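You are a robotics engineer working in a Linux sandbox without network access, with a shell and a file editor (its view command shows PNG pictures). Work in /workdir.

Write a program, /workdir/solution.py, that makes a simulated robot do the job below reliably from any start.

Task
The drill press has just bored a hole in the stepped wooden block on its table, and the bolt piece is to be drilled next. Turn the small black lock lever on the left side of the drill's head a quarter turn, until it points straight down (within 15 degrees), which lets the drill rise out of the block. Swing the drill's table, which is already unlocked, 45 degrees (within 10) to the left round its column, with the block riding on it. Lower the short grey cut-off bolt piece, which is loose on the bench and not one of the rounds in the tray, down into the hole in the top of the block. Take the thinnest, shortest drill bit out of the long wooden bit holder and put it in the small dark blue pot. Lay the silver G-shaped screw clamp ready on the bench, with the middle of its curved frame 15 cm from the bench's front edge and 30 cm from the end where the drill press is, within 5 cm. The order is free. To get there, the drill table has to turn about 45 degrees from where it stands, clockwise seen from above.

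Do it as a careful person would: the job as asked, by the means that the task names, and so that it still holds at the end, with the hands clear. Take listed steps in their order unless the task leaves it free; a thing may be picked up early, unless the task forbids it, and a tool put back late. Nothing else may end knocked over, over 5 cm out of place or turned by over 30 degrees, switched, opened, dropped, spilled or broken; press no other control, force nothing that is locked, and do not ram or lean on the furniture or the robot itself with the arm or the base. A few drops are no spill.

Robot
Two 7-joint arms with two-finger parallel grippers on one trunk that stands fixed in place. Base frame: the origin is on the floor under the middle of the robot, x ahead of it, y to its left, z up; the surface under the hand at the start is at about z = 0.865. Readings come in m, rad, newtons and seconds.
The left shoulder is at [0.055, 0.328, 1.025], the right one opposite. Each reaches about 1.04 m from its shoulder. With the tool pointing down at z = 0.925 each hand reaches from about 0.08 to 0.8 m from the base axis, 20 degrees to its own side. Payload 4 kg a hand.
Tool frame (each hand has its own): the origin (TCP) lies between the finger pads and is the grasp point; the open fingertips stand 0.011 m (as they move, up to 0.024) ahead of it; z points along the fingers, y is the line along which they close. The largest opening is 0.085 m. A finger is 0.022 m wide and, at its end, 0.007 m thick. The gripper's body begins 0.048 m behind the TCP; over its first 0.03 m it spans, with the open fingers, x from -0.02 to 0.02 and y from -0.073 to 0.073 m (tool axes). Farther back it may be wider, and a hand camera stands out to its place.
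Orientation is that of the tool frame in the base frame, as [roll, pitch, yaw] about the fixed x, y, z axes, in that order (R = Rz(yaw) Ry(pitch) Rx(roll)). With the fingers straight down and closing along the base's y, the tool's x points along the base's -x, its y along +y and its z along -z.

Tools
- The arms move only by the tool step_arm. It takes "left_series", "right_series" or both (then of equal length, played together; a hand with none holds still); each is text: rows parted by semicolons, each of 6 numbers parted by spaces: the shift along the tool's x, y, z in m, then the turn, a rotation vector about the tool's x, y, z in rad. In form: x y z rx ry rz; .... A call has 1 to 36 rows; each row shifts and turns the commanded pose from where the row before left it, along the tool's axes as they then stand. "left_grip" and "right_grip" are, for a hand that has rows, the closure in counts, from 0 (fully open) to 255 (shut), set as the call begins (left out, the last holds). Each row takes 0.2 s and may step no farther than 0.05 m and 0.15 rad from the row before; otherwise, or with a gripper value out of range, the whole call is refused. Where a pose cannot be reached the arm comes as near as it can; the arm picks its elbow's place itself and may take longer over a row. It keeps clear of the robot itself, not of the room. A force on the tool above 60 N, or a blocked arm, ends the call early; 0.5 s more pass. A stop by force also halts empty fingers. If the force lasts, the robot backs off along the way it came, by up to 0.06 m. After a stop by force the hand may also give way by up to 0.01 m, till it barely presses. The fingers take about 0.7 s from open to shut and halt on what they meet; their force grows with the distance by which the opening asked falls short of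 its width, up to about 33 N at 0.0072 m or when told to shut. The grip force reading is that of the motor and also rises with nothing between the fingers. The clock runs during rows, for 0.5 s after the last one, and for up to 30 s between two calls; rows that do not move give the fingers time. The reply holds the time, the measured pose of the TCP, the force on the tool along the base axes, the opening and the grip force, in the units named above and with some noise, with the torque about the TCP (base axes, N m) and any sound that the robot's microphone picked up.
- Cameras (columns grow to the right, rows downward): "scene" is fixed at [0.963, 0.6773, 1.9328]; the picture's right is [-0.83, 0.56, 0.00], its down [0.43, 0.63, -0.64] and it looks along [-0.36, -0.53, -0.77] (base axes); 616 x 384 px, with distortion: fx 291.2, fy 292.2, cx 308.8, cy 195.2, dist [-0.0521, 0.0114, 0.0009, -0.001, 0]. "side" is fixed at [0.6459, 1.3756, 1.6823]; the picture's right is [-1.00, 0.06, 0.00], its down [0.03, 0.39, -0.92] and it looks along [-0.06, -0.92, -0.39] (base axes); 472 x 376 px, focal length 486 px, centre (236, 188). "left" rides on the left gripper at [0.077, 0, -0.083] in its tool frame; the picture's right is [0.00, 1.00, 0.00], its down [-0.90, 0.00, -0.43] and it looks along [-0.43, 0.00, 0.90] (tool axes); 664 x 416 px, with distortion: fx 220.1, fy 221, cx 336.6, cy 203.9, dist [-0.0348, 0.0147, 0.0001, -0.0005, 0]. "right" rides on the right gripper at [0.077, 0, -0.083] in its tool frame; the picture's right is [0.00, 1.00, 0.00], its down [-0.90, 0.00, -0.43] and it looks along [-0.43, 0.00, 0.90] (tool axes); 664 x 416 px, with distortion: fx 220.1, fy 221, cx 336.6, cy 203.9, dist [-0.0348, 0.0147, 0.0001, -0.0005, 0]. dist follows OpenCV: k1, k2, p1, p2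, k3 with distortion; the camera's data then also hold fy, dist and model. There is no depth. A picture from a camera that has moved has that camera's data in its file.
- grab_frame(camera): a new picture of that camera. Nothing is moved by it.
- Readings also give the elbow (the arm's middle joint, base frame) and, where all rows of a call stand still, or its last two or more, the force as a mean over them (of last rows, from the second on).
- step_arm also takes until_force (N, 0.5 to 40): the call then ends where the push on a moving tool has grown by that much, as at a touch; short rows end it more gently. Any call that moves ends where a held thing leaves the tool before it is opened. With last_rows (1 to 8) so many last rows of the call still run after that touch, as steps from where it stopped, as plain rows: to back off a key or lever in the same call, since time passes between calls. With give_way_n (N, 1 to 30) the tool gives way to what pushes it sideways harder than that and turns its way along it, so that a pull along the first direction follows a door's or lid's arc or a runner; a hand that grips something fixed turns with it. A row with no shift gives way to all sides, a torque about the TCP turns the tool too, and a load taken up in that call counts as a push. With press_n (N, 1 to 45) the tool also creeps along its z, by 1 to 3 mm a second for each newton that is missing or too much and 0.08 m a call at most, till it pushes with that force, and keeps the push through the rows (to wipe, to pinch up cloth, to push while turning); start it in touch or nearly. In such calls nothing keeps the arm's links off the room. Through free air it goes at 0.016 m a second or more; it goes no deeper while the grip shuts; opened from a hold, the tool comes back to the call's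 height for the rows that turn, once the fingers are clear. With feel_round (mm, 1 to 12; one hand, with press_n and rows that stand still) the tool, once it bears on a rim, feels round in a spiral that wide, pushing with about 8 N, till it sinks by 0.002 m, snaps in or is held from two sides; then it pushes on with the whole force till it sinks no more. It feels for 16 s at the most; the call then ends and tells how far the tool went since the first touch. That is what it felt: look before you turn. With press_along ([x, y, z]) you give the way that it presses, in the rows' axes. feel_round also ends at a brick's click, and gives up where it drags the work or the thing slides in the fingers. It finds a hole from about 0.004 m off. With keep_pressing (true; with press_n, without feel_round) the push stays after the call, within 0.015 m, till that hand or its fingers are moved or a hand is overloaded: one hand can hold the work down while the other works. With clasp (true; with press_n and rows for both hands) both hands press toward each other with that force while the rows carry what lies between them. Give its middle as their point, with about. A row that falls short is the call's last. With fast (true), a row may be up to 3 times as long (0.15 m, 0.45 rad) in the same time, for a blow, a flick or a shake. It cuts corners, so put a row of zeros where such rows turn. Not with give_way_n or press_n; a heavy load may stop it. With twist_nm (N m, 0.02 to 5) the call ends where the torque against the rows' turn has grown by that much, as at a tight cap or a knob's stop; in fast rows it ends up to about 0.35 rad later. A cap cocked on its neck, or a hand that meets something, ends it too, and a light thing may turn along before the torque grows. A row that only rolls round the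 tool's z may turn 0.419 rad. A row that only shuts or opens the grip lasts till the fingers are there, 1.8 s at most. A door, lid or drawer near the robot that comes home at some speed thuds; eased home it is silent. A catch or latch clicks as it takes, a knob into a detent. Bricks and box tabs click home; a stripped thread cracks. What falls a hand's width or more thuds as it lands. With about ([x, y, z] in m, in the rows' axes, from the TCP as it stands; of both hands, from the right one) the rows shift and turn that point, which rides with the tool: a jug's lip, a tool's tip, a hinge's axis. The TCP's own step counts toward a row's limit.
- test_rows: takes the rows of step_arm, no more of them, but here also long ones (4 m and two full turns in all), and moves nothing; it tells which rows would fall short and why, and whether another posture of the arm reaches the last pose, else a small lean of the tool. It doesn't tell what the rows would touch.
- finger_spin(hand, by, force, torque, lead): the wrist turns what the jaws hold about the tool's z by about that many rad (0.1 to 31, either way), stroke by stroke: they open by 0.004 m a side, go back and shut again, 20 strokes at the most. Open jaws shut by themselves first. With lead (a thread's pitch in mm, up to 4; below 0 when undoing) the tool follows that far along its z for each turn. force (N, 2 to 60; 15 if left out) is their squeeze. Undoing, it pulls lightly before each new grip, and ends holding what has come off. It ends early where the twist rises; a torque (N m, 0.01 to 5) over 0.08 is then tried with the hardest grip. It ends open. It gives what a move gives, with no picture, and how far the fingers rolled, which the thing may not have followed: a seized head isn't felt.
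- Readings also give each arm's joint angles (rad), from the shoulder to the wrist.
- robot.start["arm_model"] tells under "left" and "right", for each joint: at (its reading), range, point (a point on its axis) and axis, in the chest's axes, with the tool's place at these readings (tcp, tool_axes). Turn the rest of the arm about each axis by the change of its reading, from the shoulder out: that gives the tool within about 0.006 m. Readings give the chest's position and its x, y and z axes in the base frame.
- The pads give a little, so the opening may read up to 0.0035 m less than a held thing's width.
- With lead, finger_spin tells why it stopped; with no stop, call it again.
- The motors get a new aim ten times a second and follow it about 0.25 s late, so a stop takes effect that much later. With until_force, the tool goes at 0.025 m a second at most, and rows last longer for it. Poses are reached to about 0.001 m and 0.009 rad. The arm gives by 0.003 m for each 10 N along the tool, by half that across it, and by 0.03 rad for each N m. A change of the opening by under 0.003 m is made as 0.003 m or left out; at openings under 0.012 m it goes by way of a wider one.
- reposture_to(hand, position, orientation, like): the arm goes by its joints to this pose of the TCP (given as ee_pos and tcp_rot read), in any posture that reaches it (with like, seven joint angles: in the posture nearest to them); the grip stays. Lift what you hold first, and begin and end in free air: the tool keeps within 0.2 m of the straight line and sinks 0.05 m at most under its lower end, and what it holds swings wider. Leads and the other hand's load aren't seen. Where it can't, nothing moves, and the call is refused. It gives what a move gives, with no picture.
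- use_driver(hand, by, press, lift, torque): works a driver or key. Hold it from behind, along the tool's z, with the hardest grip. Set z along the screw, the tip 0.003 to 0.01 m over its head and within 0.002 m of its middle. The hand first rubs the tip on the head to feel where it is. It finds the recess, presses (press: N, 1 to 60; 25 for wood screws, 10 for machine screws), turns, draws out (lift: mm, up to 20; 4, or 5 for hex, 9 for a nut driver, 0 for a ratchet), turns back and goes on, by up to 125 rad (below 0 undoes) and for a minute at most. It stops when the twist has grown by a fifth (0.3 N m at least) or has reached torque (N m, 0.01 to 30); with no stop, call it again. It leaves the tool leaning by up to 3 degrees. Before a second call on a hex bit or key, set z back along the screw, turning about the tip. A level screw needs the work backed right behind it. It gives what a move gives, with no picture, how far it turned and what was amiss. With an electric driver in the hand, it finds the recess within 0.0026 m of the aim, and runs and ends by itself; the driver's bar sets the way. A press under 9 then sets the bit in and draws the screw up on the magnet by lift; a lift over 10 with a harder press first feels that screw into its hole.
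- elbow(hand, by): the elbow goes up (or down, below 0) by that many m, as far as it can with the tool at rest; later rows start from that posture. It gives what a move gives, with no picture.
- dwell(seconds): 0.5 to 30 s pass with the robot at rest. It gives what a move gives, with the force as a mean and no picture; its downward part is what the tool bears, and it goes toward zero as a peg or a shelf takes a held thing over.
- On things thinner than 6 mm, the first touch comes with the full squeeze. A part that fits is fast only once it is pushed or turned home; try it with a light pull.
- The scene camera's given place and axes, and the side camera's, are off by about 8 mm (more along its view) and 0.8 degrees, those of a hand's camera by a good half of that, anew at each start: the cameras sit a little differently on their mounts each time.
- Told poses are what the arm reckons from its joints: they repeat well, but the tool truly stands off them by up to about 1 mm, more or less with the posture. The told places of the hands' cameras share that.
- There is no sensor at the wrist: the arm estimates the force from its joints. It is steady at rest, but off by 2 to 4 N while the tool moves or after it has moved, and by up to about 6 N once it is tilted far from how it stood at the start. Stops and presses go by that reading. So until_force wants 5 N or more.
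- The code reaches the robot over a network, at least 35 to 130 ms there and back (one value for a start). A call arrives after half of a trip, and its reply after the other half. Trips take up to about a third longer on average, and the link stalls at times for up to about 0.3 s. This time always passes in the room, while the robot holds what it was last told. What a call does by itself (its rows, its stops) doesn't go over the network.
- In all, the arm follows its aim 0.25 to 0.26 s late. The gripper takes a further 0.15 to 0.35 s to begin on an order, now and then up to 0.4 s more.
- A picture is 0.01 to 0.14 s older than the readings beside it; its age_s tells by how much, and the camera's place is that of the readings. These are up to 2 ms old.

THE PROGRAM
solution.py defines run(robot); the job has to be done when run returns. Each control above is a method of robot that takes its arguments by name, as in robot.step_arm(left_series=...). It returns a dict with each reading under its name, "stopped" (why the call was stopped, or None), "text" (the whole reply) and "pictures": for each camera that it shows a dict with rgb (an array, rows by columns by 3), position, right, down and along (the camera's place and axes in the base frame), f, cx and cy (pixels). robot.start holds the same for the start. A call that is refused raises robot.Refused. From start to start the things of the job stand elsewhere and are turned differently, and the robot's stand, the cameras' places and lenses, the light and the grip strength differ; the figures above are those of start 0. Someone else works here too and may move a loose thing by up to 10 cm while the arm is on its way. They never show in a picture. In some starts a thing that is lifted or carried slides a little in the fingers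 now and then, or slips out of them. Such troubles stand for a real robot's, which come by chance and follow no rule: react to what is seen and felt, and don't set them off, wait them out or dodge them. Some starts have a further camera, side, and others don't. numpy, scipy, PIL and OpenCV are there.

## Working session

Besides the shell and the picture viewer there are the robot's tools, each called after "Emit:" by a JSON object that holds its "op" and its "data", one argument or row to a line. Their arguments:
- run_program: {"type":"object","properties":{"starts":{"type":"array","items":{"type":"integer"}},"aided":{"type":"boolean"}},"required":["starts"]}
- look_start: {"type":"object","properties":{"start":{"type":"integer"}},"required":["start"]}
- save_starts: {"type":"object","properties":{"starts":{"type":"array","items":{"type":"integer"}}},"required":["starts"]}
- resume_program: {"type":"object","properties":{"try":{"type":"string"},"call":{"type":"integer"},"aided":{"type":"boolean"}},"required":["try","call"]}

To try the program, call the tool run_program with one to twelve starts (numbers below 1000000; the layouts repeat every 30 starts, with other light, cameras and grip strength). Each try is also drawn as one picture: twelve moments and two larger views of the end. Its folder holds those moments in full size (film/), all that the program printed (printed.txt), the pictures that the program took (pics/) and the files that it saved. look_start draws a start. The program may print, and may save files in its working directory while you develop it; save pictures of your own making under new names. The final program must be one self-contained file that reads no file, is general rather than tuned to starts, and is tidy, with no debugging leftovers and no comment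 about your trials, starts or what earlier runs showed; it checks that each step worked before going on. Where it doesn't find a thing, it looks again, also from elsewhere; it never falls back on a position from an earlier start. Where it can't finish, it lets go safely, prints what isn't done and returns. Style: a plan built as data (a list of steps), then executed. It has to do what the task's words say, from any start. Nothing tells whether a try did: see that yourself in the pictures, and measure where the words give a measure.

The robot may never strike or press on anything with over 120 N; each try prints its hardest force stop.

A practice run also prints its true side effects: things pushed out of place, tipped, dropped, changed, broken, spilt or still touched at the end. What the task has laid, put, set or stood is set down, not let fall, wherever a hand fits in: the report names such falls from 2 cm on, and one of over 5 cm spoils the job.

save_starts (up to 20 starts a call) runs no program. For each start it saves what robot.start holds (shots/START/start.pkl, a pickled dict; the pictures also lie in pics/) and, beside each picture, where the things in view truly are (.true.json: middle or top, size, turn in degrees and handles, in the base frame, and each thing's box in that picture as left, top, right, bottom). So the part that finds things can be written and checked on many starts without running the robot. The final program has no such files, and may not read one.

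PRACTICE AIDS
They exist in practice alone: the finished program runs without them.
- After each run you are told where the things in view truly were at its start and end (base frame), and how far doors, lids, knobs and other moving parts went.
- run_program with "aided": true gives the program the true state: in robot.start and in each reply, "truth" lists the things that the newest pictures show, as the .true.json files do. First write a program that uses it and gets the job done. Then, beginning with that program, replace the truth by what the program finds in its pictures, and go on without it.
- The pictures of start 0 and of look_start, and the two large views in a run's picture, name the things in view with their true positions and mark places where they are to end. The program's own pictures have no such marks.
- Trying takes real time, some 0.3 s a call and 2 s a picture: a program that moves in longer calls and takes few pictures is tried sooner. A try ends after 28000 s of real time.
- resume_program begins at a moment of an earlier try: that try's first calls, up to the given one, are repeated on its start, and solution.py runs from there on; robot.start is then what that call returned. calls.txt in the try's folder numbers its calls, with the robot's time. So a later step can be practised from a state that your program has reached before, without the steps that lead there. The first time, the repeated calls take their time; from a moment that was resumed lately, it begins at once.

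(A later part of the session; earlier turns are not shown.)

```bash
cd /workdir && cat p7_*.py
```

```text
# ---------------------------------------------------------------- the job

TABLE_TURN = 45.0
CLAMP_GOAL = (0.15, 0.30, 0.0)
CLAMP_MIDDLE = np.array([0.012, 0.0, 0.0])
APPROACH, LIFT = 0.07, 0.045
POTTING = Limits(0.017, ("pot", "bench", "clutter"))
LOWEST_WRIST = 0.15  # over the bench, for the forearm to clear the tools that lie on it
LEVER_WIDTH, LEVER_OPENING = 0.0145, 0.0365

# The bolt fits its hole more closely than the arm can aim. So it is dipped in leaning, swept from side to side, and
# stood up while it draws the light block along by the hole's far wall. Each row tells where the lowest edge of its
# foot is from the hole's mouth (toward the lean, aside and up, in mm), and the lean in degrees. The first row lies
# on the block's top, where the height is felt.
HOOKING = ((12, 0, 0, 18), (11, 0, 2.5, 18), (1.5, 0, 2, 18), (1.5, 0, -2, 18), (2.5, 2, -2, 18), (4, -2, -2, 18),
           (5, 1, -2, 18), (6.5, 0, -2, 18), (10, 0, -2, 8), (12, 0, -2.3, 0), (12.5, 0, -3.5, -2), (12.5, 0, -9.5, 0))


def grasp_poses(hold, frame, lean=0):
    return [hold.pose(frame.to_base(foot), frame.yaw + azimuth, tilt + lean) for foot, azimuth, tilt, _ in hold.grasps]


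def setting(frames, hold):
    """The ways to set a held thing down at one of these frames, the first by preference, and their limits."""
    lean = 60 if hold.name == "bit" and hold.can_stand else 0  # the bit is laid down, being too thin to stand safely
    ways = [Way([raised(pose, LIFT), pose], 0.3 * k, frame)
            for k, frame in enumerate(frames) for pose in grasp_poses(hold, frame, lean)]
    return ways, Limits(hold.width, (hold.name, "bench", "clutter", "holder"), hold)


class Job(Scene):
    """The steps of the job, and what tells that each of them is done."""

    def __init__(self, robot):
        super().__init__(robot)
        self.reachable_bolt = None
        self.misses = []

    # ------------------------------------------------------------ taking and setting down

    def taking(self, hold, margin=0.004, onward=()):
        """The ways to take a thing from where it is, and their limits. Ways like one that has missed cost more."""
        frame, ways = self.at[hold.name], []
        for k, pose in enumerate(grasp_poses(hold, frame)):
            before = backed(pose, APPROACH)
            missed = sum(norm(before[0] - place) < 0.017 for place in self.misses)
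            ways.append(Way([before, pose, raised(pose, LIFT)], hold.cost + hold.grasps[k][3] + 2 * missed, k))
        under = [name for name, solid in self.ledges() if solid.distance(frame.origin) < 0.002]
        return ways, Limits(hold.opening, (hold.name, "bench", "clutter", *under), margin=margin, onward=onward)

    def best_hold(self, name, later, margin=0.004):
        """The arm and the hold that suit best both the taking of a thing and its later move, or None."""
        holds = HOLDS[name][self.at[name].fallen]
        return self.cell.cheapest({hold: [self.taking(hold, margin), later(hold)] for hold in holds})

    def pick(self, name, later):
        """Take a loose thing in a posture that suits its later move, and lift it; give the arm that holds it."""
        self.know(name)
        arm, hold = self.best_hold(name, later) or (None, None)
        if not arm:
            self.unsure.add(name)
            raise NoWay(f"neither arm finds a clear way to the {name}")
        self.cell.use(arm).grip(hold.opening)
        onward = [pose for _, way, _ in arm.rank(*later(hold))[:1]
                  for pose in (arm.detours(way.poses[0])[3], *way.poses)]
        way = arm.reach(*self.taking(hold, onward=onward))
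        if not self.is_still_there(name, arm):
            raise Trouble(f"the {name} is no longer where it was seen")
        if name not in self.before:
            self.note_handling(name)
        lies = self.at[name].fallen
        short = arm.feel(grasp_poses(hold, self.at[name])[way.note], 9)
        there = short < 0.007 if lies else short < 0.004 and self.is_still_there(name, arm)
        if there and lies:  # only fingertips that touch the ground get under the middle of a lying rod
            arm.feel(raised((arm.place, arm.axes), -0.005), 6, 0.001)
        seen_foot = (self.at[name].to_base(hold.grasps[way.note][0]) - arm.place) @ arm.axes
        self.unsure.add(name)
        if not (there and 0.6 * hold.width < arm.grip(0) + 0.001 < 1.2 * hold.width + 0.002):
            self.misses.append(way.poses[0][0])
            arm.grip(hold.opening)
            arm.glide(way.poses[0], pace=0.015, contact=True)
            raise Trouble(f"the {name} did not come between the fingers")
        del self.cell.room[name]
        self.note_handling(name)
        arm.hold = replace(hold, foot=hold.foot + np.clip(seen_foot - hold.foot, -0.003, 0.003) * [1, 0, 1])
        arm.shift(LIFT * UP, pace=0.006)
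        return arm

    def let_go(self, arm, *way_out):
        """Open the fingers, and take them off the thing through these poses, or else upward."""
        hold, arm.hold = arm.hold, None
        arm.grip(hold.width + 0.014)
        arm.glide(*way_out or [raised((arm.place, arm.axes), LIFT)], pace=0.015, contact=True)

    def set_down(self, arm, frames):
        """Set what an arm holds down at one of these frames."""
        name = arm.hold.name
        way = arm.reach(*setting(frames, arm.hold))
        if arm.feel(raised(way.poses[1], 0.006), 9) < 0.003:
            arm.feel(raised(way.poses[1], -0.001), 9, 0.001)
        self.note(name, way.note)
        self.note_handling(name)
        self.let_go(arm)

    def spots_for(self, name):
        """Bare places for a thing, in easy reach before the drill."""
        drill = self.at["drill"]
        near = drill.origin + (0.6 if name == "bit" else 0.33) * heading(drill.yaw + (125 if name == "bit" else 150))
        spots = [replace(self.at[name], origin=spot) for spot in self.bare_spots(near)[:4]]
        if not spots:
            raise Trouble(f"there is no bare spot for the {name}")
        return spots

    def bring_nearer(self, name):
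        spots = self.spots_for(name)
        self.set_down(self.pick(name, partial(setting, spots)), spots)

    def recover(self):
        """After trouble: set down what a hand still holds, and note where a thing has slipped out."""
        for arm in self.cell.arms.values():
            name = arm.hold and arm.hold.name
            with suppress(Trouble):
                if name and not arm.has_slipped:
                    self.set_down(arm, [self.at[name]] if name == "clamp" else self.spots_for(name))
            with suppress(Trouble):
                if arm.hold and not arm.has_slipped:
                    arm.feel(raised((arm.place, arm.axes), BENCH_HEIGHT - arm.foot[2]), 9)
            if arm.hold:
                self.note(name, Frame(self.ground_under(arm.foot), self.at[name].yaw, fallen=name != "clamp"))
                self.let_go(arm)

    def clear_hands(self):
        for arm in self.cell.arms.values():
            self.cell.park(arm)

    def hands_are_clear(self):
        return len(self.cell.parked) == len(HANDS)

    # ------------------------------------------------------------ the lock lever

    def lever_pose(self, angle, fingers, side):
        """The pose, with the fingers along this line, that holds the lever's handle at this angle below level."""
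        along = self.at["head"].moved(yaw=180, lean=90 + angle)
        closing = side * unit(np.cross(along.axes[:, 2], fingers))
        axes = np.stack([np.cross(closing, fingers), closing, fingers], 1)
        return backed((along.to_base((0, 0, 0.046)), axes), 0.012)

    def turning(self):
        """The ways to take the lever by its handle and turn it down, and their limits."""
        ways = []
        for slant, pitch, side in product((0, 12, 24, 36), (0, 12, -12), (1, -1)):
            grasp = aim(self.at["head"].yaw - 90 + slant, pitch)[:, 2], side
            poses = [self.lever_pose(angle, *grasp) for angle in np.linspace(self.lever_angle, 95, 5)]
            poses = [backed(poses[0], 0.06), *poses, backed(poses[-1], 0.05)]
            ways.append(Way(poses, (slant + abs(pitch)) / 25, grasp))
        return ways, Limits(LEVER_OPENING, ("lever",))

    def turn_lever(self):
        head = self.know("head")
        if self.lever_is_down():
            return
        arm = self.cell.choose(self.turning())
        arm.grip(LEVER_OPENING)
        way = arm.reach(*self.turning())
        self.unsure.add("head")
        lag = np.zeros(3)
        held = arm.feel(way.poses[1], 12) < 0.004 and abs(arm.grip(0) - LEVER_WIDTH) < 0.005
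        for _ in range(4 * held):
            x, _, z = head.to_local(arm.place + 0.012 * arm.axes[:, 2])
            self.lever_angle = np.degrees(np.arctan2(-z, -x))
            if self.lever_angle > 85:
                break
            poses = [self.lever_pose(angle, *way.note) for angle in np.linspace(self.lever_angle, 95, 8)[1:]]
            lag = lag + poses[-1][0] - arm.place if arm.glide(*poses, pace=0.012, contact=True) else np.zeros(3)
        arm.shift(-lag)
        arm.grip(LEVER_OPENING)
        self.note_head(head.moved(COLUMN_FROM_LEVER))
        arm.shift(-0.06 * arm.axes[:, 2])
        self.know("head")

    def lever_is_down(self):
        return self.is_known("head") and self.lever_angle >= 82 and self.drill_is_up

    # ------------------------------------------------------------ the table

    def pushing(self, goal):
        """The ways to push the table's edge round to this angle with shut fingers, and their limits."""
        start, drill = self.table_angle(), self.at["drill"]
        side, ways = (-1 if goal > start else 1), []
        for slant, follow, pitch in product((15, 0, 30, -15), (0.8, 0.4), (35, 50)):
            poses = []
            for angle in np.linspace(start + 5 * side, goal, 8):
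                axes = aim(drill.yaw - start - side * slant - follow * (angle - start), pitch)
                poses.append(backed((drill.moved(yaw=-angle).to_base((-0.198, 0.094 * side, 0.116)), axes), 0.016))
            ways.append(Way([backed(poses[0], APPROACH), *poses], abs(slant - 15) / 30 + (0.8 - follow), side))
        return ways, Limits(0, ("table",))

    def push_table(self, goal):
        self.know("table")
        if abs(self.table_angle() - goal) < 4:
            return
        arm = self.cell.choose(self.pushing(goal))
        arm.grip(0)
        way = arm.reach(*self.pushing(goal))
        self.unsure.add("table")
        if arm.feel(way.poses[1], 12) < 0.004:
            arm.glide(*way.poses[2:], pace=0.005, until_force=40, contact=True)
            nearest = np.argmin([norm(place - arm.place) for place, _ in way.poses[1:]])
            self.note_table(np.linspace(self.table_angle(), goal, len(way.poses) - 1)[nearest])
            arm.shift(0.012 * way.note * self.at["table"].axes[:, 1])
        arm.shift(-APPROACH * arm.axes[:, 2])
        self.know("table")

    def push_table_aside(self):
        """Uncover what is under the table: swing it, or if it is swung, swing it back."""
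        self.push_table(TABLE_TURN if self.table_angle() < TABLE_TURN / 2 else 0.0)

    def swing_table(self):
        self.push_table(TABLE_TURN)

    def table_is_swung(self):
        return self.is_known("table") and abs(self.table_angle() - TABLE_TURN) < 5

    # ------------------------------------------------------------ the bolt piece

    def hooking(self, hold, azimuth):
        """The poses of HOOKING for a hand with this hold and azimuth."""
        lean = Frame(self.at["block"].origin, azimuth + 180 * (hold.pitch > 30))
        side = np.round(heading(lean.yaw) @ heading(azimuth))
        by_edge = replace(hold, foot=hold.foot + side * BOLT_RADIUS * heading(0) @ aim(0, hold.pitch))
        return [by_edge.pose(lean.to_base(np.array(edge) / 1000), azimuth, side * tilt) for *edge, tilt in HOOKING]

    def inserting(self, hold):
        """The ways to lower the held bolt into the block's hole from where the hand sees that, and their limits."""
        ways = []
        for azimuth in range(0, 360, 15) if hold.can_stand else ():
            view = self.at["block"].origin + 0.052 * UP - 0.038 * heading(azimuth), aim(azimuth, 50)
            touch, *_, deepest = self.hooking(hold, azimuth)
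            ways.append(Way([view, touch, deepest], note=azimuth))
        return ways, Limits(0.025, ("block",), hold)

    def free_bolt(self):
        """See to it that the bolt can be taken to the hole with the table swung: move it, or what is in the way."""
        try:
            bolt = self.know("bolt")
        except Lost:
            self.push_table_aside()
            raise
        with self.table_imagined_at(TABLE_TURN):
            if self.bolt_is_in() or self.best_hold("bolt", self.inserting, 0.008):
                self.reachable_bolt = bolt
                return
        if not self.clamp_is_laid() and any(solid.distance(bolt.origin) < 0.04 for solid in self.solids("clamp")):
            self.note_handling("bolt")  # the clamp may knock it over
            return self.lay_clamp()
        if not is_on_table(bolt) and not self.best_hold("bolt", partial(setting, self.spots_for("bolt"))):
            self.push_table_aside()
        self.bring_nearer("bolt")

    def bolt_is_free(self):
        return self.bolt_is_in() or self.is_known("bolt") and self.at["bolt"] is self.reachable_bolt

    def hook_bolt(self, arm):
        """Try to lower the held bolt into the hole; True if its foot has sunk in."""
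        azimuth = arm.reach(*self.inserting(arm.hold)).note
        self.see_hole(arm.look())
        touch, *poses = self.hooking(arm.hold, azimuth)
        arm.glide(raised(touch, 0.006), pace=0.01)
        met_nothing = arm.glide(raised(touch, -0.014), pace=0.002, contact=True, until_force=6)
        if met_nothing or arm.place[2] > touch[0][2] + 0.005:
            raise Trouble("the bolt does not meet the block where it should")
        poses = [raised(pose, arm.place[2] - touch[0][2]) for pose in poses]
        arm.glide(*poses, pace=0.001, contact=True, until_force=12)
        self.note("block", replace(self.at["block"], origin=at_height(arm.foot, self.at["block"].origin[2])))
        return arm.place[2] - poses[-1][0][2] < 0.004

    def insert_bolt(self):
        self.know("bolt")
        if self.bolt_is_in():
            return
        arm, block = self.pick("bolt", self.inserting), self.at["block"]
        for _ in range(3):
            if self.hook_bolt(arm):
                arm.shift(at_height(block.origin - arm.foot, 0.001), pace=0.002, until_force=12)
                self.note("block", replace(block, origin=at_height(arm.foot, block.origin[2])))
                self.note("bolt", self.at["block"].moved((0, 0, -0.024)))
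                self.let_go(arm)
                return self.know("bolt")
            arm.shift(0.015 * UP, pace=0.005)
        raise Trouble("the bolt does not go into the hole")

    def bolt_is_in(self):
        return "bolt" in self.inside

    # ------------------------------------------------------------ the drill bit

    def release_way(self, arm, hold, azimuth):
        """The way, with about this azimuth, that brings the held bit deepest into the pot and leaves the hand room."""
        pot, balls = self.at["pot"].origin, hand_balls(POTTING.opening)
        fingers = corners((-0.011, 0.011), (-0.016, 0.016), (0.024, -0.02))
        solids = self.solids("holder", "wall", "clutter", "clamp")
        pitch, least_rise = (hold.pitch, 0.82) if hold.can_stand else (22, 0.2)

        def judge(changes):
            """Costs of turning the hand and of shifting the bit's foot from the pot's middle, and the hand's poses."""
            axes = turn(changes[:, :3]) @ aim(azimuth, pitch)
            foot, shank = changes[:, 3:] + POT_HEIGHT / 2 * UP, axes @ (UP @ aim(0, hold.pitch))
            inside, depth = pot + foot - axes @ hold.foot, np.maximum(POT_HEIGHT - foot[:, 2:], 0)
            above = inside + (depth + 0.005) * UP
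            places = np.stack([above + 0.025 * UP - 0.008 * axes[..., 2], above, inside])
            at_rim, middle = foot + depth * shank / shank[:, 2:], foot + BIT_LENGTH / 2 * shank
            aside = np.maximum(norm(foot[:, :2]), norm(at_rim[:, :2]))
            centres = places[::2, :, None] + balls[:, :3] @ np.swapaxes(axes, 1, 2)
            gap = np.min([solid.distance(centres) - balls[:, 3] for solid in solids], (0, 1, 3))
            slack, height = arm.chain.slack(places, axes).min(0), foot[:, 2] - POT_FLOOR
            tips = (inside[:, 2:] + axes[:, 2] @ fingers.T).min(1) - pot[2]
            wrist = inside[:, 2] - arm.chain.hand_length * axes[:, 2, 2] - pot[2]
            faults = np.c_[0.0055 - gap, aside - 0.017, norm(middle[:, :2]) - 0.017, 0.004 - slack, 0.007 - height,
                           (least_rise - shank[:, 2]) / 10, POT_HEIGHT + 0.003 - tips, LOWEST_WRIST - wrist]
            own = np.interp(height, (0, 0.012, 0.034, 0.1), (0, 0.5, 7, 100)) + 40 * aside + norm(changes[:, :3])
            room = 60 * np.maximum(0.025 - gap, 0) + 40 * np.maximum(0.025 - slack, 0)
            return own + 5000 * np.maximum(faults, 0).sum(1), room, np.swapaxes(places, 0, 1), axes

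        best = climb(lambda changes: -sum(judge(changes)[:2]), (0.2, 0.2, 0.1, 0.008, 0.008, 0.015), 22, 200)[0]
        cost, _, places, axes = (part[0] for part in judge(best[None]))
        return Way([(place, axes) for place in places], cost)

    def potting(self, hold):
        """The ways to lower the held bit into the pot, and their limits."""
        arm = min(self.cell.arms.values(), key=lambda arm: norm(arm.shoulder - self.at["bit"].origin))
        azimuth = bearing(self.at["pot"].origin - arm.shoulder)
        ways = [self.release_way(arm, hold, azimuth + aside) for aside in (-45, -22, 0, 22, 45)]
        return ways, replace(POTTING, hold=hold)

    def move_bit(self):
        self.know("pot")
        self.know("bit")
        if self.bit_is_in():
            return
        arm, doubted = self.pick("bit", self.potting), None
        for _ in range(4):
            pot = self.know("pot")
            before, above, inside = arm.reach(*self.potting(arm.hold)).poses
            arm.glide(above, pace=0.015)
            seen_twice = doubted and norm(pot.origin - doubted.origin) < 0.005
            if arm.feel(inside, 6) < 0.012 and (seen_twice or is_over_pot(arm.look(), pot)):
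                self.let_go(arm, above, before)
                self.note("bit", Frame(pot.origin, fallen=True))
                return self.know("bit")
            arm.glide(above, before, pace=0.01, contact=True)
            self.unsure.add("pot")
            doubted = pot
        raise Trouble("the bit does not go into the pot")

    def bit_is_in(self):
        return "bit" in self.inside

    # ------------------------------------------------------------ the clamp

    def clamp_goals(self):
        goal, yaw = self.at["bench"].to_base(CLAMP_GOAL), self.at["clamp"].yaw
        return [Frame(goal, yaw + aside).moved(-CLAMP_MIDDLE) for aside in both_ways(15, 35, 60)]

    def lay_clamp(self):
        self.know("clamp")
        if not self.clamp_is_laid():
            self.set_down(self.pick("clamp", partial(setting, self.clamp_goals())), self.clamp_goals())
            self.know("clamp")

    def clamp_is_laid(self):
        return self.is_known("clamp") and norm(self.at["clamp"].origin - self.clamp_goals()[0].origin) < 0.02
```

```bash
cd /workdir && sed -n 150,170p runs/079_start3/log.txt | cut -c1-260; echo ...; sed -n 212,226p runs/079_start3/log.txt | cut -c1-200; echo ...; sed -n 264,278p runs/079_start3/log.txt | cut -c1-200; cat p1_arm.py
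```

```text
[97 202s] repo l [0.3587 0.2028 1.0286] F [ 1.1  0.2 -1.3] w 0.0252 f0   
[97 202s]   reposture REPOSTURE left cpu0.8
[98 204s] step l [0.4052 0.1652 0.947 ] F [ 0.8 -0.7  1.5] w 0.0252 f0   
[99 205s] step l [0.4059 0.1655 0.9481] F [ 1.2 -1.6 -1.2] w 0.0252 f0   
[99 205s]   reach l 90 ways az -55 p 54 cost 1.3 q [ 0.1  0.1  0.1  2.4  2.  -0.5 -1.3] cpu2.5
[101 206s] look move_bit/pick/pick/is_still_there
[101 206s]   fit 0.97 d=[ 0.6 -0.5  0. ] -0.2 cpu0.1
[101 206s]   fit 0.87 d=[0. 0. 0.] 0.0 cpu0.1
[101 206s]   likeness 0.98 cpu0.0
[101 206s]   recheck ok cpu0.2
[101 206s]   note bit [0.4323 0.1272 0.865 ] 144.3 FALLEN err [0.3 1.2] true [0.432 0.126 0.866] yaw 54.0 tilt 90 cpu0.0
[102 210s] step l [0.4293 0.1313 0.8912] F [ 1.2 -2.2  0.6] w 0.0252 f0 {'until_force': 9}  
[103 212s] step l [0.4294 0.1314 0.8907] F [ 0.3 -1.   0.6] w 0.0252 f0 {'until_force': 6} stopped in row 5 (left hand): the force on the tool changed by as much as was asked; the commanded pose now lies on the row's line, as far along as the tool got {'stoppe
[104 213s]   MOVED bit [0.432 0.126 0.866] -> [ 0.268 -0.02   0.866] tilt 90 yaw -149.0
[104 213s] step l [0.4281 0.1318 0.8908] F [ 2.5 -3.   2.6] w 0.0000 f32 {'left_grip': 255} stopped in row 1 (left hand): the force on the tool passed its limit at 253 N (the readings are from after the stop); the commanded pose is now the measured one {'stopp
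[105 214s]   MOVED bit [ 0.268 -0.02   0.866] -> [ 0.258 -0.026  0.866] tilt 90 yaw 31.0
[105 214s] step l [0.4265 0.1316 0.8906] F [-1.3 -3.   4.5] w 0.0248 f0 {'left_grip': 180}  
[106 216s] step l [0.4063 0.1666 0.9469] F [ 2.  -3.7  0.7] w 0.0248 f0   
[106 216s] TROUBLE the bit did not come between the fingers
[106 216s] ===== put the bit in the pot
[107 220s] step l [0.7783 0.2108 0.9922] F [ 5.4 -2.4  5.2] w 0.0248 f0   
...
[139 276s] look move_bit/pick/pick/is_still_there
[139 276s]   fit 1.00 d=[ 0.2 -0.6  0. ] 0.3 cpu0.1
[139 276s]   fit 0.89 d=[ 0.5 -0.8  0. ] -0.0 cpu0.1
[139 276s]   likeness 0.99 cpu0.0
[139 276s]   recheck ok cpu0.1
[139 276s]   note bit [ 0.2588 -0.0258  0.865 ] 121.1 FALLEN err [0.8 0.2] true [ 0.258 -0.026  0.866] yaw 31.0 tilt 90 cpu0.0
[140 282s] step r [ 0.2628 -0.0295  0.8911] F [-1.3  0.3  0.4] w 0.0252 f0 {'until_force': 9}  
[141 283s] step r [ 0.2628 -0.0295  0.8897] F [-0.7 -1.3  0.9] w 0.0252 f0 {'until_force': 6} stopped in row 6 (right hand): the force on the tool changed by as much as was asked; the commanded pose n
[142 285s] step r [ 0.2629 -0.0295  0.8901] F [-0.7 -0.6  1.2] w 0.0027 f36 {'right_grip': 255}  
[143 286s]   HELD bit [-27.  -2.  44.] vs foot [-17.  24. -28.] tilt 90 yaw 32.0 w 0.0000 T 
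[143 286s] step r [ 0.262  -0.0295  0.9173] F [-0.9 -0.8 -0.2] w 0.0000 f30  stopped in row 6 (right hand): the held thing left the tool; the commanded pose is now the measured one {'stopped in row 6 
[143 286s] TROUBLE the bit slipped out of the fingers
[143 286s]   note bit [ 0.275  -0.0512  0.865 ] 121.1 FALLEN err [ 17.  -24.2] true [ 0.258 -0.027  0.866] yaw 32.0 tilt 90 cpu0.0
[144 287s] step r [ 0.262  -0.0294  0.9174] F [-0.9 -0.8 -0.3] w 0.0168 f0 {'right_grip': 204}  
[145 289s] step r [ 0.2623 -0.0296  0.9627] F [-1.3  1.3 -0.8] w 0.0168 f0   
...
[173 344s] look move_bit/pick/pick/is_still_there
[173 344s]   fit 0.99 d=[-0.1  0.4  0. ] -0.2 cpu0.1
[173 344s]   fit 0.89 d=[ 0.1 -0.1  0. ] -0.0 cpu0.1
[173 344s]   likeness 0.99 cpu0.0
[173 344s]   recheck ok cpu0.1
[173 344s]   note bit [ 0.2594 -0.0254  0.865 ] 122.1 FALLEN err [1.4 1.6] true [ 0.258 -0.027  0.866] yaw 32.0 tilt 90 cpu0.0
[174 350s] step r [ 0.2614 -0.0282  0.89  ] F [-1.3 -0.4  1.3] w 0.0248 f0 {'until_force': 9}  
[175 352s] step r [ 0.2614 -0.0284  0.89  ] F [-1.6 -1.2  2. ] w 0.0248 f0 {'until_force': 6} stopped in row 5 (right hand): the force on the tool changed by as much as was asked; the commanded pose n
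[176 353s] step r [ 0.2614 -0.0284  0.8903] F [-1.6  0.2  1.6] w 0.0027 f36 {'right_grip': 255}  
[177 356s]   HELD bit [-11.  -0.  21.] vs foot [-16.  25.  -0.] tilt 90 yaw 32.0 w 0.0027 T 
[177 356s] step r [ 0.2611 -0.0285  0.9345] F [-1.5  0.2 -2. ] w 0.0027 f35   
[178 361s]   HELD bit [-12.  -0.  21.] vs foot [-16.  25.  -0.] tilt 90 yaw 32.0 w 0.0027 T 
[178 361s] step r [ 0.2927 -0.0795  1.0157] F [-2.5  0.3 -1.4] w 0.0027 f37   
[179 369s]   HELD bit [-12.  -0.  21.] vs foot [-3. 29.  5.] tilt 80 yaw 10.0 w 0.0027 T 
[179 369s] step r [ 0.5028 -0.0343  1.0057] F [-2.   0.2  1.2] w 0.0027 f36   


# ---------------------------------------------------------------- arms

FULL_OPENING = 0.085
PACE = 0.035
CAMERA_PLACE = np.array([0.077, 0.0, -0.083])
CAMERA_TILT = 25.5
HAND_BALLS = np.array([  # x, y, z in tool axes, radius
    [0, 0, -0.080, 0.034], [0, 0, -0.112, 0.041], [0, 0, -0.150, 0.044], [0, 0, -0.195, 0.048],
    [0, 0, -0.250, 0.060], [0.086, 0.006, -0.098, 0.022], [0.086, -0.006, -0.098, 0.022],
    [0.062, 0.026, -0.152, 0.028], [0.062, -0.026, -0.152, 0.028],
    [-0.036, 0.010, -0.097, 0.021], [-0.036, -0.010, -0.097, 0.021],
    [-0.036, 0.010, -0.117, 0.021], [-0.036, -0.010, -0.117, 0.021]])
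FINGER_BALLS, LINK_BALLS = 6, 10
DETOURS = ((0, 0, 0), (0.08, 0.02, 0), (0.18, 0.05, 0), (0, 0.12, 0), (0.08, 0.24, 0), (0, 0, 0.1))  # up, home, back


def fingertip_reach(opening):
    """How far the fingertips stand ahead of the TCP."""
    return 0.024 - 0.013 * (opening / FULL_OPENING) ** 2


def hand_balls(opening):
    """Balls that cover the hand, those of the fingers first."""
    half, tip = opening / 2, fingertip_reach(opening)
    finger = np.array([[0, half + 0.003, tip - 0.010, 0.011], [0, half + 0.005, tip - 0.028, 0.012],
                       [0, half + 0.016, tip - 0.050, 0.019], [0, 0.044 + 0.25 * half, -0.064, 0.022]])
    both = np.stack([finger, finger * [1, -1, 1, 1]], 1).reshape(-1, 4)
    return np.vstack([both, HAND_BALLS])


class Chain:
    """Kinematics of one arm, for many postures at a time."""

    def __init__(self, start, hand):
        model = start["arm_model"][hand]
        origin, axes = np.array(start["chest position"]), np.array(start["chest axes"])
        self.at = np.array(model["at"])
        self.low, self.high = np.array(model["range"]).T
        self.points = origin + np.array(model["point"] + [model["tcp"]]) @ axes
        self.axes = unit(np.array(model["axis"]) @ axes)
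        self.tool = Rotation.from_matrix((np.array(model["tool_axes"]) @ axes).T).as_matrix()
        self.cross = np.array([np.cross(axis, -np.eye(3)) for axis in self.axes])
        lengths = norm(np.diff(self.points, axis=0))
        self.arm_length, self.hand_length = lengths[1:5].sum(), lengths[5:].sum()

    def slack(self, place, axes):
        """How much farther the wrist could be from the shoulder than it is in this pose."""
        return self.arm_length - norm(place - self.hand_length * axes[..., 2] - self.points[1])

    def forward(self, q):
        """Points on the joints' axes and the TCP, the joints' axes, and the tool's axes."""
        change = np.atleast_2d(q) - self.at
        rotation = np.tile(np.eye(3), (len(change), 1, 1))
        points, axes = [np.tile(self.points[0], (len(change), 1))], []
        for i, cross in enumerate(self.cross):
            angle = change[:, i, None, None]
            axes.append(rotation @ self.axes[i])
            rotation = rotation @ (np.eye(3) + np.sin(angle) * cross + (1 - np.cos(angle)) * (cross @ cross))
            points.append(points[-1] + rotation @ (self.points[i + 1] - self.points[i]))
        return np.stack(points, 1), np.stack(axes, 1), rotation @ self.tool

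    def solve(self, place, axes, q, rounds):
        """Least-norm inverse kinematics from the postures q; also gives what is left to go."""
        for done in range(rounds + 1):
            points, joint_axes, tool = self.forward(q)
            swing = Rotation.from_matrix(axes @ np.swapaxes(tool, 1, 2)).as_rotvec()
            error = np.hstack([place - points[:, 7], 0.3 * swing])
            if done == rounds:
                return q, norm(error)
            rates = np.concatenate([np.cross(joint_axes, points[:, 7:] - points[:, :7]), 0.3 * joint_axes], 2)
            damping = (2e-5 + 0.1 * norm(error) ** 2)[:, None, None] * np.eye(6)
            step = rates @ np.linalg.solve(np.swapaxes(rates, 1, 2) @ rates + damping, error[..., None])
            q = np.clip(q + step[..., 0], self.low + 0.04, self.high - 0.04)

    def follow(self, q, place, axes, steps):
        """Postures along straight tool paths from q to these poses, and whether they get there."""
        points, _, tool = self.forward(q)
        swing = turn_between(tool, axes)
        path, reached = [], np.ones(len(q), bool)
        for part in np.linspace(0, 1, steps + 1)[1:]:
            q, left = self.solve(points[:, 7] + part * (place - points[:, 7]), tool @ turn(part * swing), q, 4)
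            reached &= (left < 0.001) & (np.delete(np.minimum(q - self.low, self.high - q), 3, 1).min(1) > 0.06)
            path.append(q)
        return np.stack(path, 1), reached

    def balls(self, q, opening):
        """Centres and radii of balls that cover the hand and the moving links."""
        points, axes, tool = self.forward(q)
        hand = hand_balls(opening)
        shoulder, elbow, wrist = points[:, 1], points[:, 3], points[:, 5]
        links = [(wrist + side * 0.025 * axes[:, 5], 0.058) for side in (-1, 1)]
        links += [(wrist + part * (elbow - wrist), 0.065) for part in (0.25, 0.5, 0.75)]
        links += [(elbow + side * 0.025 * axes[:, 3], 0.07) for side in (-1, 1)]
        links += [(elbow + part * (shoulder - elbow), 0.07) for part in (0.2, 0.4, 0.6)]
        centres = points[:, 7:] + hand[:, :3] @ np.swapaxes(tool, 1, 2)
        return (np.concatenate([centres, np.stack([c for c, _ in links], 1)], 1),
                np.r_[hand[:, 3], [r for _, r in links]])


@dataclass
class Way:
    """One way to do a move: a first pose, further poses joined by straight lines, and a cost."""
    poses: list
    cost: float = 0.0
    note: object = None


@dataclass(eq=False)
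class Hold:
    """How a thing sits in the fingers. Its foot and the balls that cover it are given in the tool's axes.

    The thing stands as it should when the hand has this pitch. Each of the grasps that give this
    hold is the foot's place and the hand's azimuth in the thing's own frame, the hand's tilt, and a cost.
    The pace is the longest row by which the thing may be carried.
    """
    name: str
    width: float
    foot: np.ndarray
    pitch: float
    balls: np.ndarray
    grasps: list
    cost: float = 0.0
    pace: float = PACE

    opening = property(lambda self: self.width + 0.022)  # of the fingers, as they come to take the thing
    can_stand = property(lambda self: self.pitch >= 0)  # whether the hand stays over the thing's foot when it stands

    def pose(self, point, azimuth, tilt=0.0):
        """The tool's pose that has the thing's foot at this point."""
        axes = aim(azimuth, self.pitch + tilt)
        return point - axes @ self.foot, axes


@dataclass
class Limits:
    """The fingers' opening along a way, what they and their load may touch, what they hold, the least gap,
    the poses that the arm should be able to go on to, and whether the other arm is out of the way by then."""
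    opening: float = None
    touch: tuple = ()
    hold: Hold = None
    margin: float = 0.004
    onward: tuple = ()
    alone: bool = False


class Arm:
    """One arm: plans postures that keep clear of the room's solids, and carries them out."""

    def __init__(self, cell, hand):
        self.cell, self.hand = cell, hand
        self.chain = Chain(cell.robot.start, hand)
        self.side = 1.0 if hand == "left" else -1.0
        self.shoulder = self.chain.points[1]
        self.hold = None
        self.random = np.random.default_rng(0)
        self.mount = Mount()

    def read(self, name):
        return np.array(self.cell.reading[f"{self.hand}_{name}"], float)

    q = property(lambda self: self.read("joint angles"))
    place = property(lambda self: self.read("ee_pos"))
    axes = property(lambda self: Rotation.from_euler("xyz", self.read("tcp_rot")).as_matrix())
    opening = property(lambda self: float(self.read("grip_width")))
    other = property(lambda self: self.cell.arms[HANDS[self.hand == "left"]])
    foot = property(lambda self: self.place + self.axes @ self.hold.foot)
    has_slipped = property(lambda self: self.hold is not None and self.opening < self.hold.width / 2)

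    def clearance(self, q, limits=Limits()):
        """Least gap between the arm in these postures and the room or the other arm."""
        shape, q = q.shape[:-1], q.reshape(-1, 7)
        hold = limits.hold or self.hold
        load = hold.balls if hold else np.zeros((0, 4))
        centres, radii = self.chain.balls(q, self.opening if limits.opening is None else limits.opening)
        points, _, tool = self.chain.forward(q)
        centres = np.concatenate([points[:, 7:] + load[:, :3] @ np.swapaxes(tool, 1, 2), centres], 1)
        radii = np.r_[load[:, 3], radii]
        parts = {name: slice(len(load) + FINGER_BALLS, None) for name in limits.touch}
        parts.update({"tools": slice(-LINK_BALLS, None), self.hand: slice(2 - LINK_BALLS)})
        gap = np.full(len(q), 0.1)
        for name, solids in self.cell.room.items():
            part = parts.get(name, slice(None))
            for solid in solids:
                gap = np.minimum(gap, (solid.distance(centres[:, part]) - radii[part]).min(1))
        for centre, radius in () if limits.alone else self.other.body():
            gap = np.minimum(gap, (norm(centres - centre) - radii).min(1) - radius - 0.02)
        return gap.reshape(shape)

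    def body(self):
        centres, radii = self.chain.balls(self.q, self.opening)
        return list(zip(centres[0], radii))

    def strain(self, path):
        """Cost of paths for nearing the joints' ends, a straight wrist or a twisted arm."""
        room = np.minimum(path - self.chain.low, self.chain.high - path)
        room[..., 3] = np.minimum(3 * (path[..., 3] - self.chain.low[3]), 2 * (self.chain.high[3] - path[..., 3]))
        cost = 4 * np.maximum(0.4 - room, 0).sum(-1) + np.maximum(0.25 - np.abs(path[..., 5]), 0)
        cost += 0.08 * (path[..., [0, 2, 4, 6]] ** 2).sum(-1)
        return cost.max(1) + 0.3 * np.abs(np.diff(path, axis=1, prepend=path[:, :1])).max((1, 2))

    def seeds(self, places):
        """Random elbow-up postures that face these places."""
        q = np.array([0, 0.5, 0, 1.6, 0, 0.4, 0]) + self.random.normal(size=(len(places), 7)) * [
            0.4, 0.3, 0.7, 0.2, 0.9, 0.8, 1.0]
        q[:, 0] += np.radians(bearing(places - self.shoulder)) * self.chain.axes[0, 2]
        return np.clip(q, self.chain.low + 0.1, self.chain.high - 0.1)

    def trace(self, q, courses):
        """Postures along straight lines from each of q through its own list of poses, and whether they get there."""
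        path, good = np.broadcast_to(q, (len(courses), 7))[:, None], np.ones(len(courses), bool)
        for poses in zip(*courses):
            places, axes = map(np.array, zip(*poses))
            points, _, tool = self.chain.forward(path[:, -1])
            swings = norm(turn_between(tool, axes))
            length = max(norm(places - points[:, 7]).max() / 0.025, swings.max() / 0.12)
            leg, reached = self.chain.follow(path[:, -1], places, axes, int(min(length, 22)) + 1)
            path, good = np.concatenate([path, leg], 1), good & reached & (swings < 2.7)
        return path, good

    def price(self, q, ways, limits):
        """What it costs to go each way from its own first posture; infinite where it can't be done."""
        path, good = self.trace(q, [way.poses[1:] for way in ways])
        gap = np.full(len(ways), -1.0)
        if good.any():
            gap[good] = self.clearance(path[good], limits).min(1)
        cost = self.strain(path) + 60 * np.maximum(0.025 - gap, 0) + [way.cost for way in ways]
        good = gap > limits.margin
        if limits.onward and good.any():
            ahead, gets_there = self.trace(path[good, -1], [limits.onward] * good.sum())
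            cost[good] += np.where(gets_there, 0.3 * self.strain(ahead), 4)
        return np.where(good, cost, np.inf)

    def rate(self, ways, limits):
        """For each way that this arm can go, in whatever posture, its cost, itself and its first posture."""
        tries = int(np.clip(400 // len(ways), 6, 40))
        places, axes = (np.repeat(part, tries, 0) for part in zip(*(way.poses[0] for way in ways)))
        q = self.seeds(places)
        q[::tries] = self.q
        q, left = self.chain.solve(places, axes, q, 25)
        which, q = np.flatnonzero(left < 0.001) // tries, q[left < 0.001]
        if not len(q):
            return []
        cost = self.price(q, [ways[k] for k in which], limits) + 0.25 * np.abs(q - self.q).max(1)
        best = {}
        for i in np.argsort(cost)[:np.isfinite(cost).sum()]:
            best.setdefault(which[i], (float(cost[i]), ways[which[i]], q[i]))
        return list(best.values())

    def rank(self, ways, limits):
        """The few best ways, rated."""
        ways = [way for way in ways if all(self.chain.slack(*pose) > 0 for pose in way.poses)]
        ways, best = sorted(ways, key=lambda way: way.cost), []
        for first in range(0, len(ways), 50):
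            if best and best[0][0] < ways[first].cost + 0.6:
                break
            best = sorted(best + self.rate(ways[first:first + 50], limits), key=lambda rated: rated[0])[:6]
        return best

    def detours(self, pose):
        """The pose itself, then poses above it, nearer to the shoulder and back along the fingers."""
        place, axes = pose
        home = unit(at_height(self.shoulder - place, 0))
        return [(place + up * UP + back * home - out * axes[:, 2], axes) for up, back, out in DETOURS]

    def keeps_clear(self, path, margin):
        """Whether paths keep this gap, or near their ends as much of it as they can; also gives their gaps."""
        gap = self.clearance(path)
        tcp = self.chain.forward(path.reshape(-1, 7))[0][:, 7].reshape(len(path), -1, 3)
        ramps = [gap[:, [end]] + 0.2 * norm(tcp - tcp[:, [end]]) - 0.003 for end in (0, -1)]
        return (gap >= np.minimum(margin, np.minimum(*ramps))).all(1), gap

    def trip(self, ways, limits, detours):
        """The cheapest clear course of straight lines from here into one of the ways: its cost, poses and way."""
        trips = [([leave, enter, way.poses[0]], way) for way in ways for leave, enter in
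                 product(self.detours((self.place, self.axes))[:detours], self.detours(way.poses[0])[:detours])]
        lead, good = self.trace(self.q, [course for course, _ in trips])
        trips, lead = [trip for trip, reached in zip(trips, good) if reached], lead[good]
        if not trips:
            return np.inf, None, None
        clear, gap = self.keeps_clear(lead, 0.012)
        length = [norm(np.diff([self.place] + [place for place, _ in course], axis=0)).sum() for course, _ in trips]
        cost = self.price(lead[:, -1], [way for _, way in trips], limits) + 0.3 * self.strain(lead)
        cost += np.array(length) + 40 * np.maximum(np.minimum(gap[:, [0, -1]].min(1), 0.04) - gap.min(1), 0)
        cost[~clear] = np.inf
        return cost.min(), *trips[cost.argmin()]

    def swing_is_clear(self, first, second):
        """Whether the joints can run straight from one posture to another."""
        parts = np.linspace(0, 1, int(np.abs(second - first).max() / 0.05) + 3)[:, None]
        path = first + parts * (second - first)
        tcp = self.chain.forward(path)[0][:, 7]
        return (norm(tcp - tcp[0] - parts * (tcp[-1] - tcp[0])).max() < 0.16
                and tcp[:, 2].min() > min(tcp[0, 2], tcp[-1, 2]) - 0.035 and self.keeps_clear(path[None], 0.07)[0][0])

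    def route(self, goal):
        """Postures that lead from here to the goal by clear swings of the joints, or none."""
        here = self.q
        if self.swing_is_clear(here, goal):
            return [goal]
        parts = self.random.uniform(size=(1200, 1))
        spread = self.random.normal(size=(1200, 7)) * self.random.uniform(0.1, 0.7, (1200, 1))
        stops = np.clip(here + parts * (goal - here) + spread, self.chain.low + 0.2, self.chain.high - 0.2)
        nodes = np.vstack([here, goal, stops[self.clearance(stops) > 0.085][:100]])
        lengths = norm(nodes[:, None] - nodes) + 0.8
        checked = set()
        for _ in range(400):
            before = dijkstra(lengths, indices=1, return_predecessors=True)[1]
            if before[0] < 0:
                break
            chain = [0]
            while chain[-1] != 1:
                chain.append(before[chain[-1]])
            for a, b in zip(chain, chain[1:]):
                if (a, b) not in checked and not self.swing_is_clear(nodes[a], nodes[b]):
                    lengths[a, b] = lengths[b, a] = 0
                    break
                checked.add((a, b))
            else:
                return list(nodes[chain[1:]])
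        return []

    def swing(self, posture):
        """Go to a posture by the joints; False if the robot refuses."""
        points, _, tool = self.chain.forward(posture)
        orientation = Rotation.from_matrix(tool[0]).as_euler("xyz")
        try:
            reply = self.cell.call("reposture_to", hand=self.hand, position=points[0, 7].tolist(),
                                   orientation=orientation.tolist(), like=posture.tolist())
        except self.cell.robot.Refused:
            return False
        if reply["stopped"]:
            raise Trouble(f"the {self.hand} arm was stopped: {reply['stopped']}")
        return True

    def reposture(self, ways, limits):
        """Draw back into free air, and there swing the joints to a posture that suits one of the ways."""
        exits = self.detours((self.place, self.axes))
        path, good = self.trace(self.q, [[pose] for pose in exits])
        clear, gap = self.keeps_clear(path, 0.012)
        self.glide(exits[np.where(good & clear, gap[:, -1], -1).argmax()], contact=True)
        entries = [Way([pose, *way.poses], way.cost) for way in ways for pose in self.detours(way.poses[0])[1:]]
        postures = [(cost - 30 * self.clearance(q[None])[0], q) for cost, _, q in self.rank(entries, limits)]
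        for _, posture in sorted(postures, key=lambda pair: pair[0])[:3]:
            stops = self.route(posture)
            if stops and all(self.swing(stop) for stop in stops):
                return
        self.cell.call("elbow", hand=self.hand, by=0.1)  # an elbow that lies toward the mast leaves no room to move

    def reach(self, ways, limits):
        """Go to the first pose of the best of these ways that can be got to, and give that way."""
        for leeway in (6.0 if self.hold else 2.5, 6.0, 30.0, 30.0):
            ranked = self.rank(ways, limits)
            if not ranked:
                continue
            best = [way for _, way, _ in ranked]
            for detours, extra in ((1, 1.2), (len(DETOURS), leeway)):
                cost, course, way = self.trip(best, limits, detours)
                if cost < ranked[0][0] + extra:
                    with suppress(NoWay):
                        for pose in course:
                            if pose is course[-1] or norm(pose[0] - self.place) > 0.004:
                                self.glide(pose)
                        return way
                    break
            else:
                self.reposture(best, limits)
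        raise NoWay(f"the {self.hand} arm finds no clear way")

    def step(self, rows, opening=None, **options):
        options[f"{self.hand}_series"] = ";".join(" ".join(f"{v:.5f}" for v in row) for row in rows)
        if opening is not None:
            options[f"{self.hand}_grip"] = int(round(255 * np.clip(1 - opening / FULL_OPENING, 0, 1)))
        return self.cell.call("step_arm", **options)

    def glide(self, *poses, pace=PACE, contact=False, **options):
        """Move the tool in straight lines through the poses, by at most pace in a row; True if nothing stopped it.

        Unless contact is expected, falling short of the last pose is trouble.
        """
        place, axes, rows = self.place, self.axes, []
        pace = min(pace, self.hold.pace) if self.hold else pace
        for goal, goal_axes in poses:
            swing = turn_between(axes, goal_axes)
            count = int(max(norm(goal - place) / pace, norm(swing) / min(0.13, 5 * pace))) + 1
            rows += [np.r_[(goal - place) @ axes @ turn(swing * k / count), swing] / count for k in range(count)]
            place, axes = goal, goal_axes
        for first in range(0, len(rows), 36):
            stopped = self.step(rows[first:first + 36], **options)["stopped"]
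            if stopped:
                break
        if self.hold and "left the tool" in (stopped or ""):
            return self.glide(poses[-1], pace=pace, contact=contact, **options)
        if not contact and (norm(self.place - place) > 0.012 or norm(turn_between(self.axes, axes)) > 0.08):
            raise Trouble(f"the {self.hand} arm was stopped: {stopped}") if stopped else NoWay("a pose is out of reach")
        return not stopped

    def shift(self, by, **options):
        return self.glide((self.place + by, self.axes), contact=True, **options)

    def feel(self, pose, force, pace=0.004):
        """Move slowly to a pose, or till something is touched; gives how far the tool still is from it."""
        self.glide(pose, pace=pace, contact=True, until_force=force)
        return norm(self.place - pose[0])

    def grip(self, opening):
        """Set the fingers' opening, and give the opening that they come to."""
        if abs(self.opening - opening) > 0.002 or not opening:
            self.step([np.zeros(6)], opening)
        return self.opening

    def look(self):
        """A new picture from this hand's camera."""
        self.cell.call("dwell", seconds=0.5)
        picture = self.cell.call("grab_frame", camera=self.hand)["pictures"][self.hand]
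        shot = Shot(picture, self.mount, (self.place, self.axes), self.opening, self.other.body())
        self.mount.add(shot)
        return shot

    def observe(self, ways):
        self.reach(ways, VIEWING)
        if not self.hold:
            self.grip(FULL_OPENING)
        return self.look()


VIEWING = Limits(FULL_OPENING, margin=0.02)


def vantages(target, distance, azimuth, pitch, leeway=1.0):
    """Ways to get a hand's camera to see the target from about this distance, along about this direction."""
    ways = []
    for scale, aside, steeper in product((1, 0.85, 1.2, 1.45), both_ways(15, 35, 60), (0, -12, 12, 25)):
        sight = azimuth + leeway * aside, pitch + leeway * steeper
        axes = aim(sight[0], sight[1] - CAMERA_TILT + 6)
        camera = target - scale * distance * aim(*sight)[:, 2]
        cost = 4 * abs(scale - 1) + abs(aside) / 30 + abs(steeper) / 14
        ways.append(Way([(camera - axes @ CAMERA_PLACE, axes)], cost))
    return ways
```

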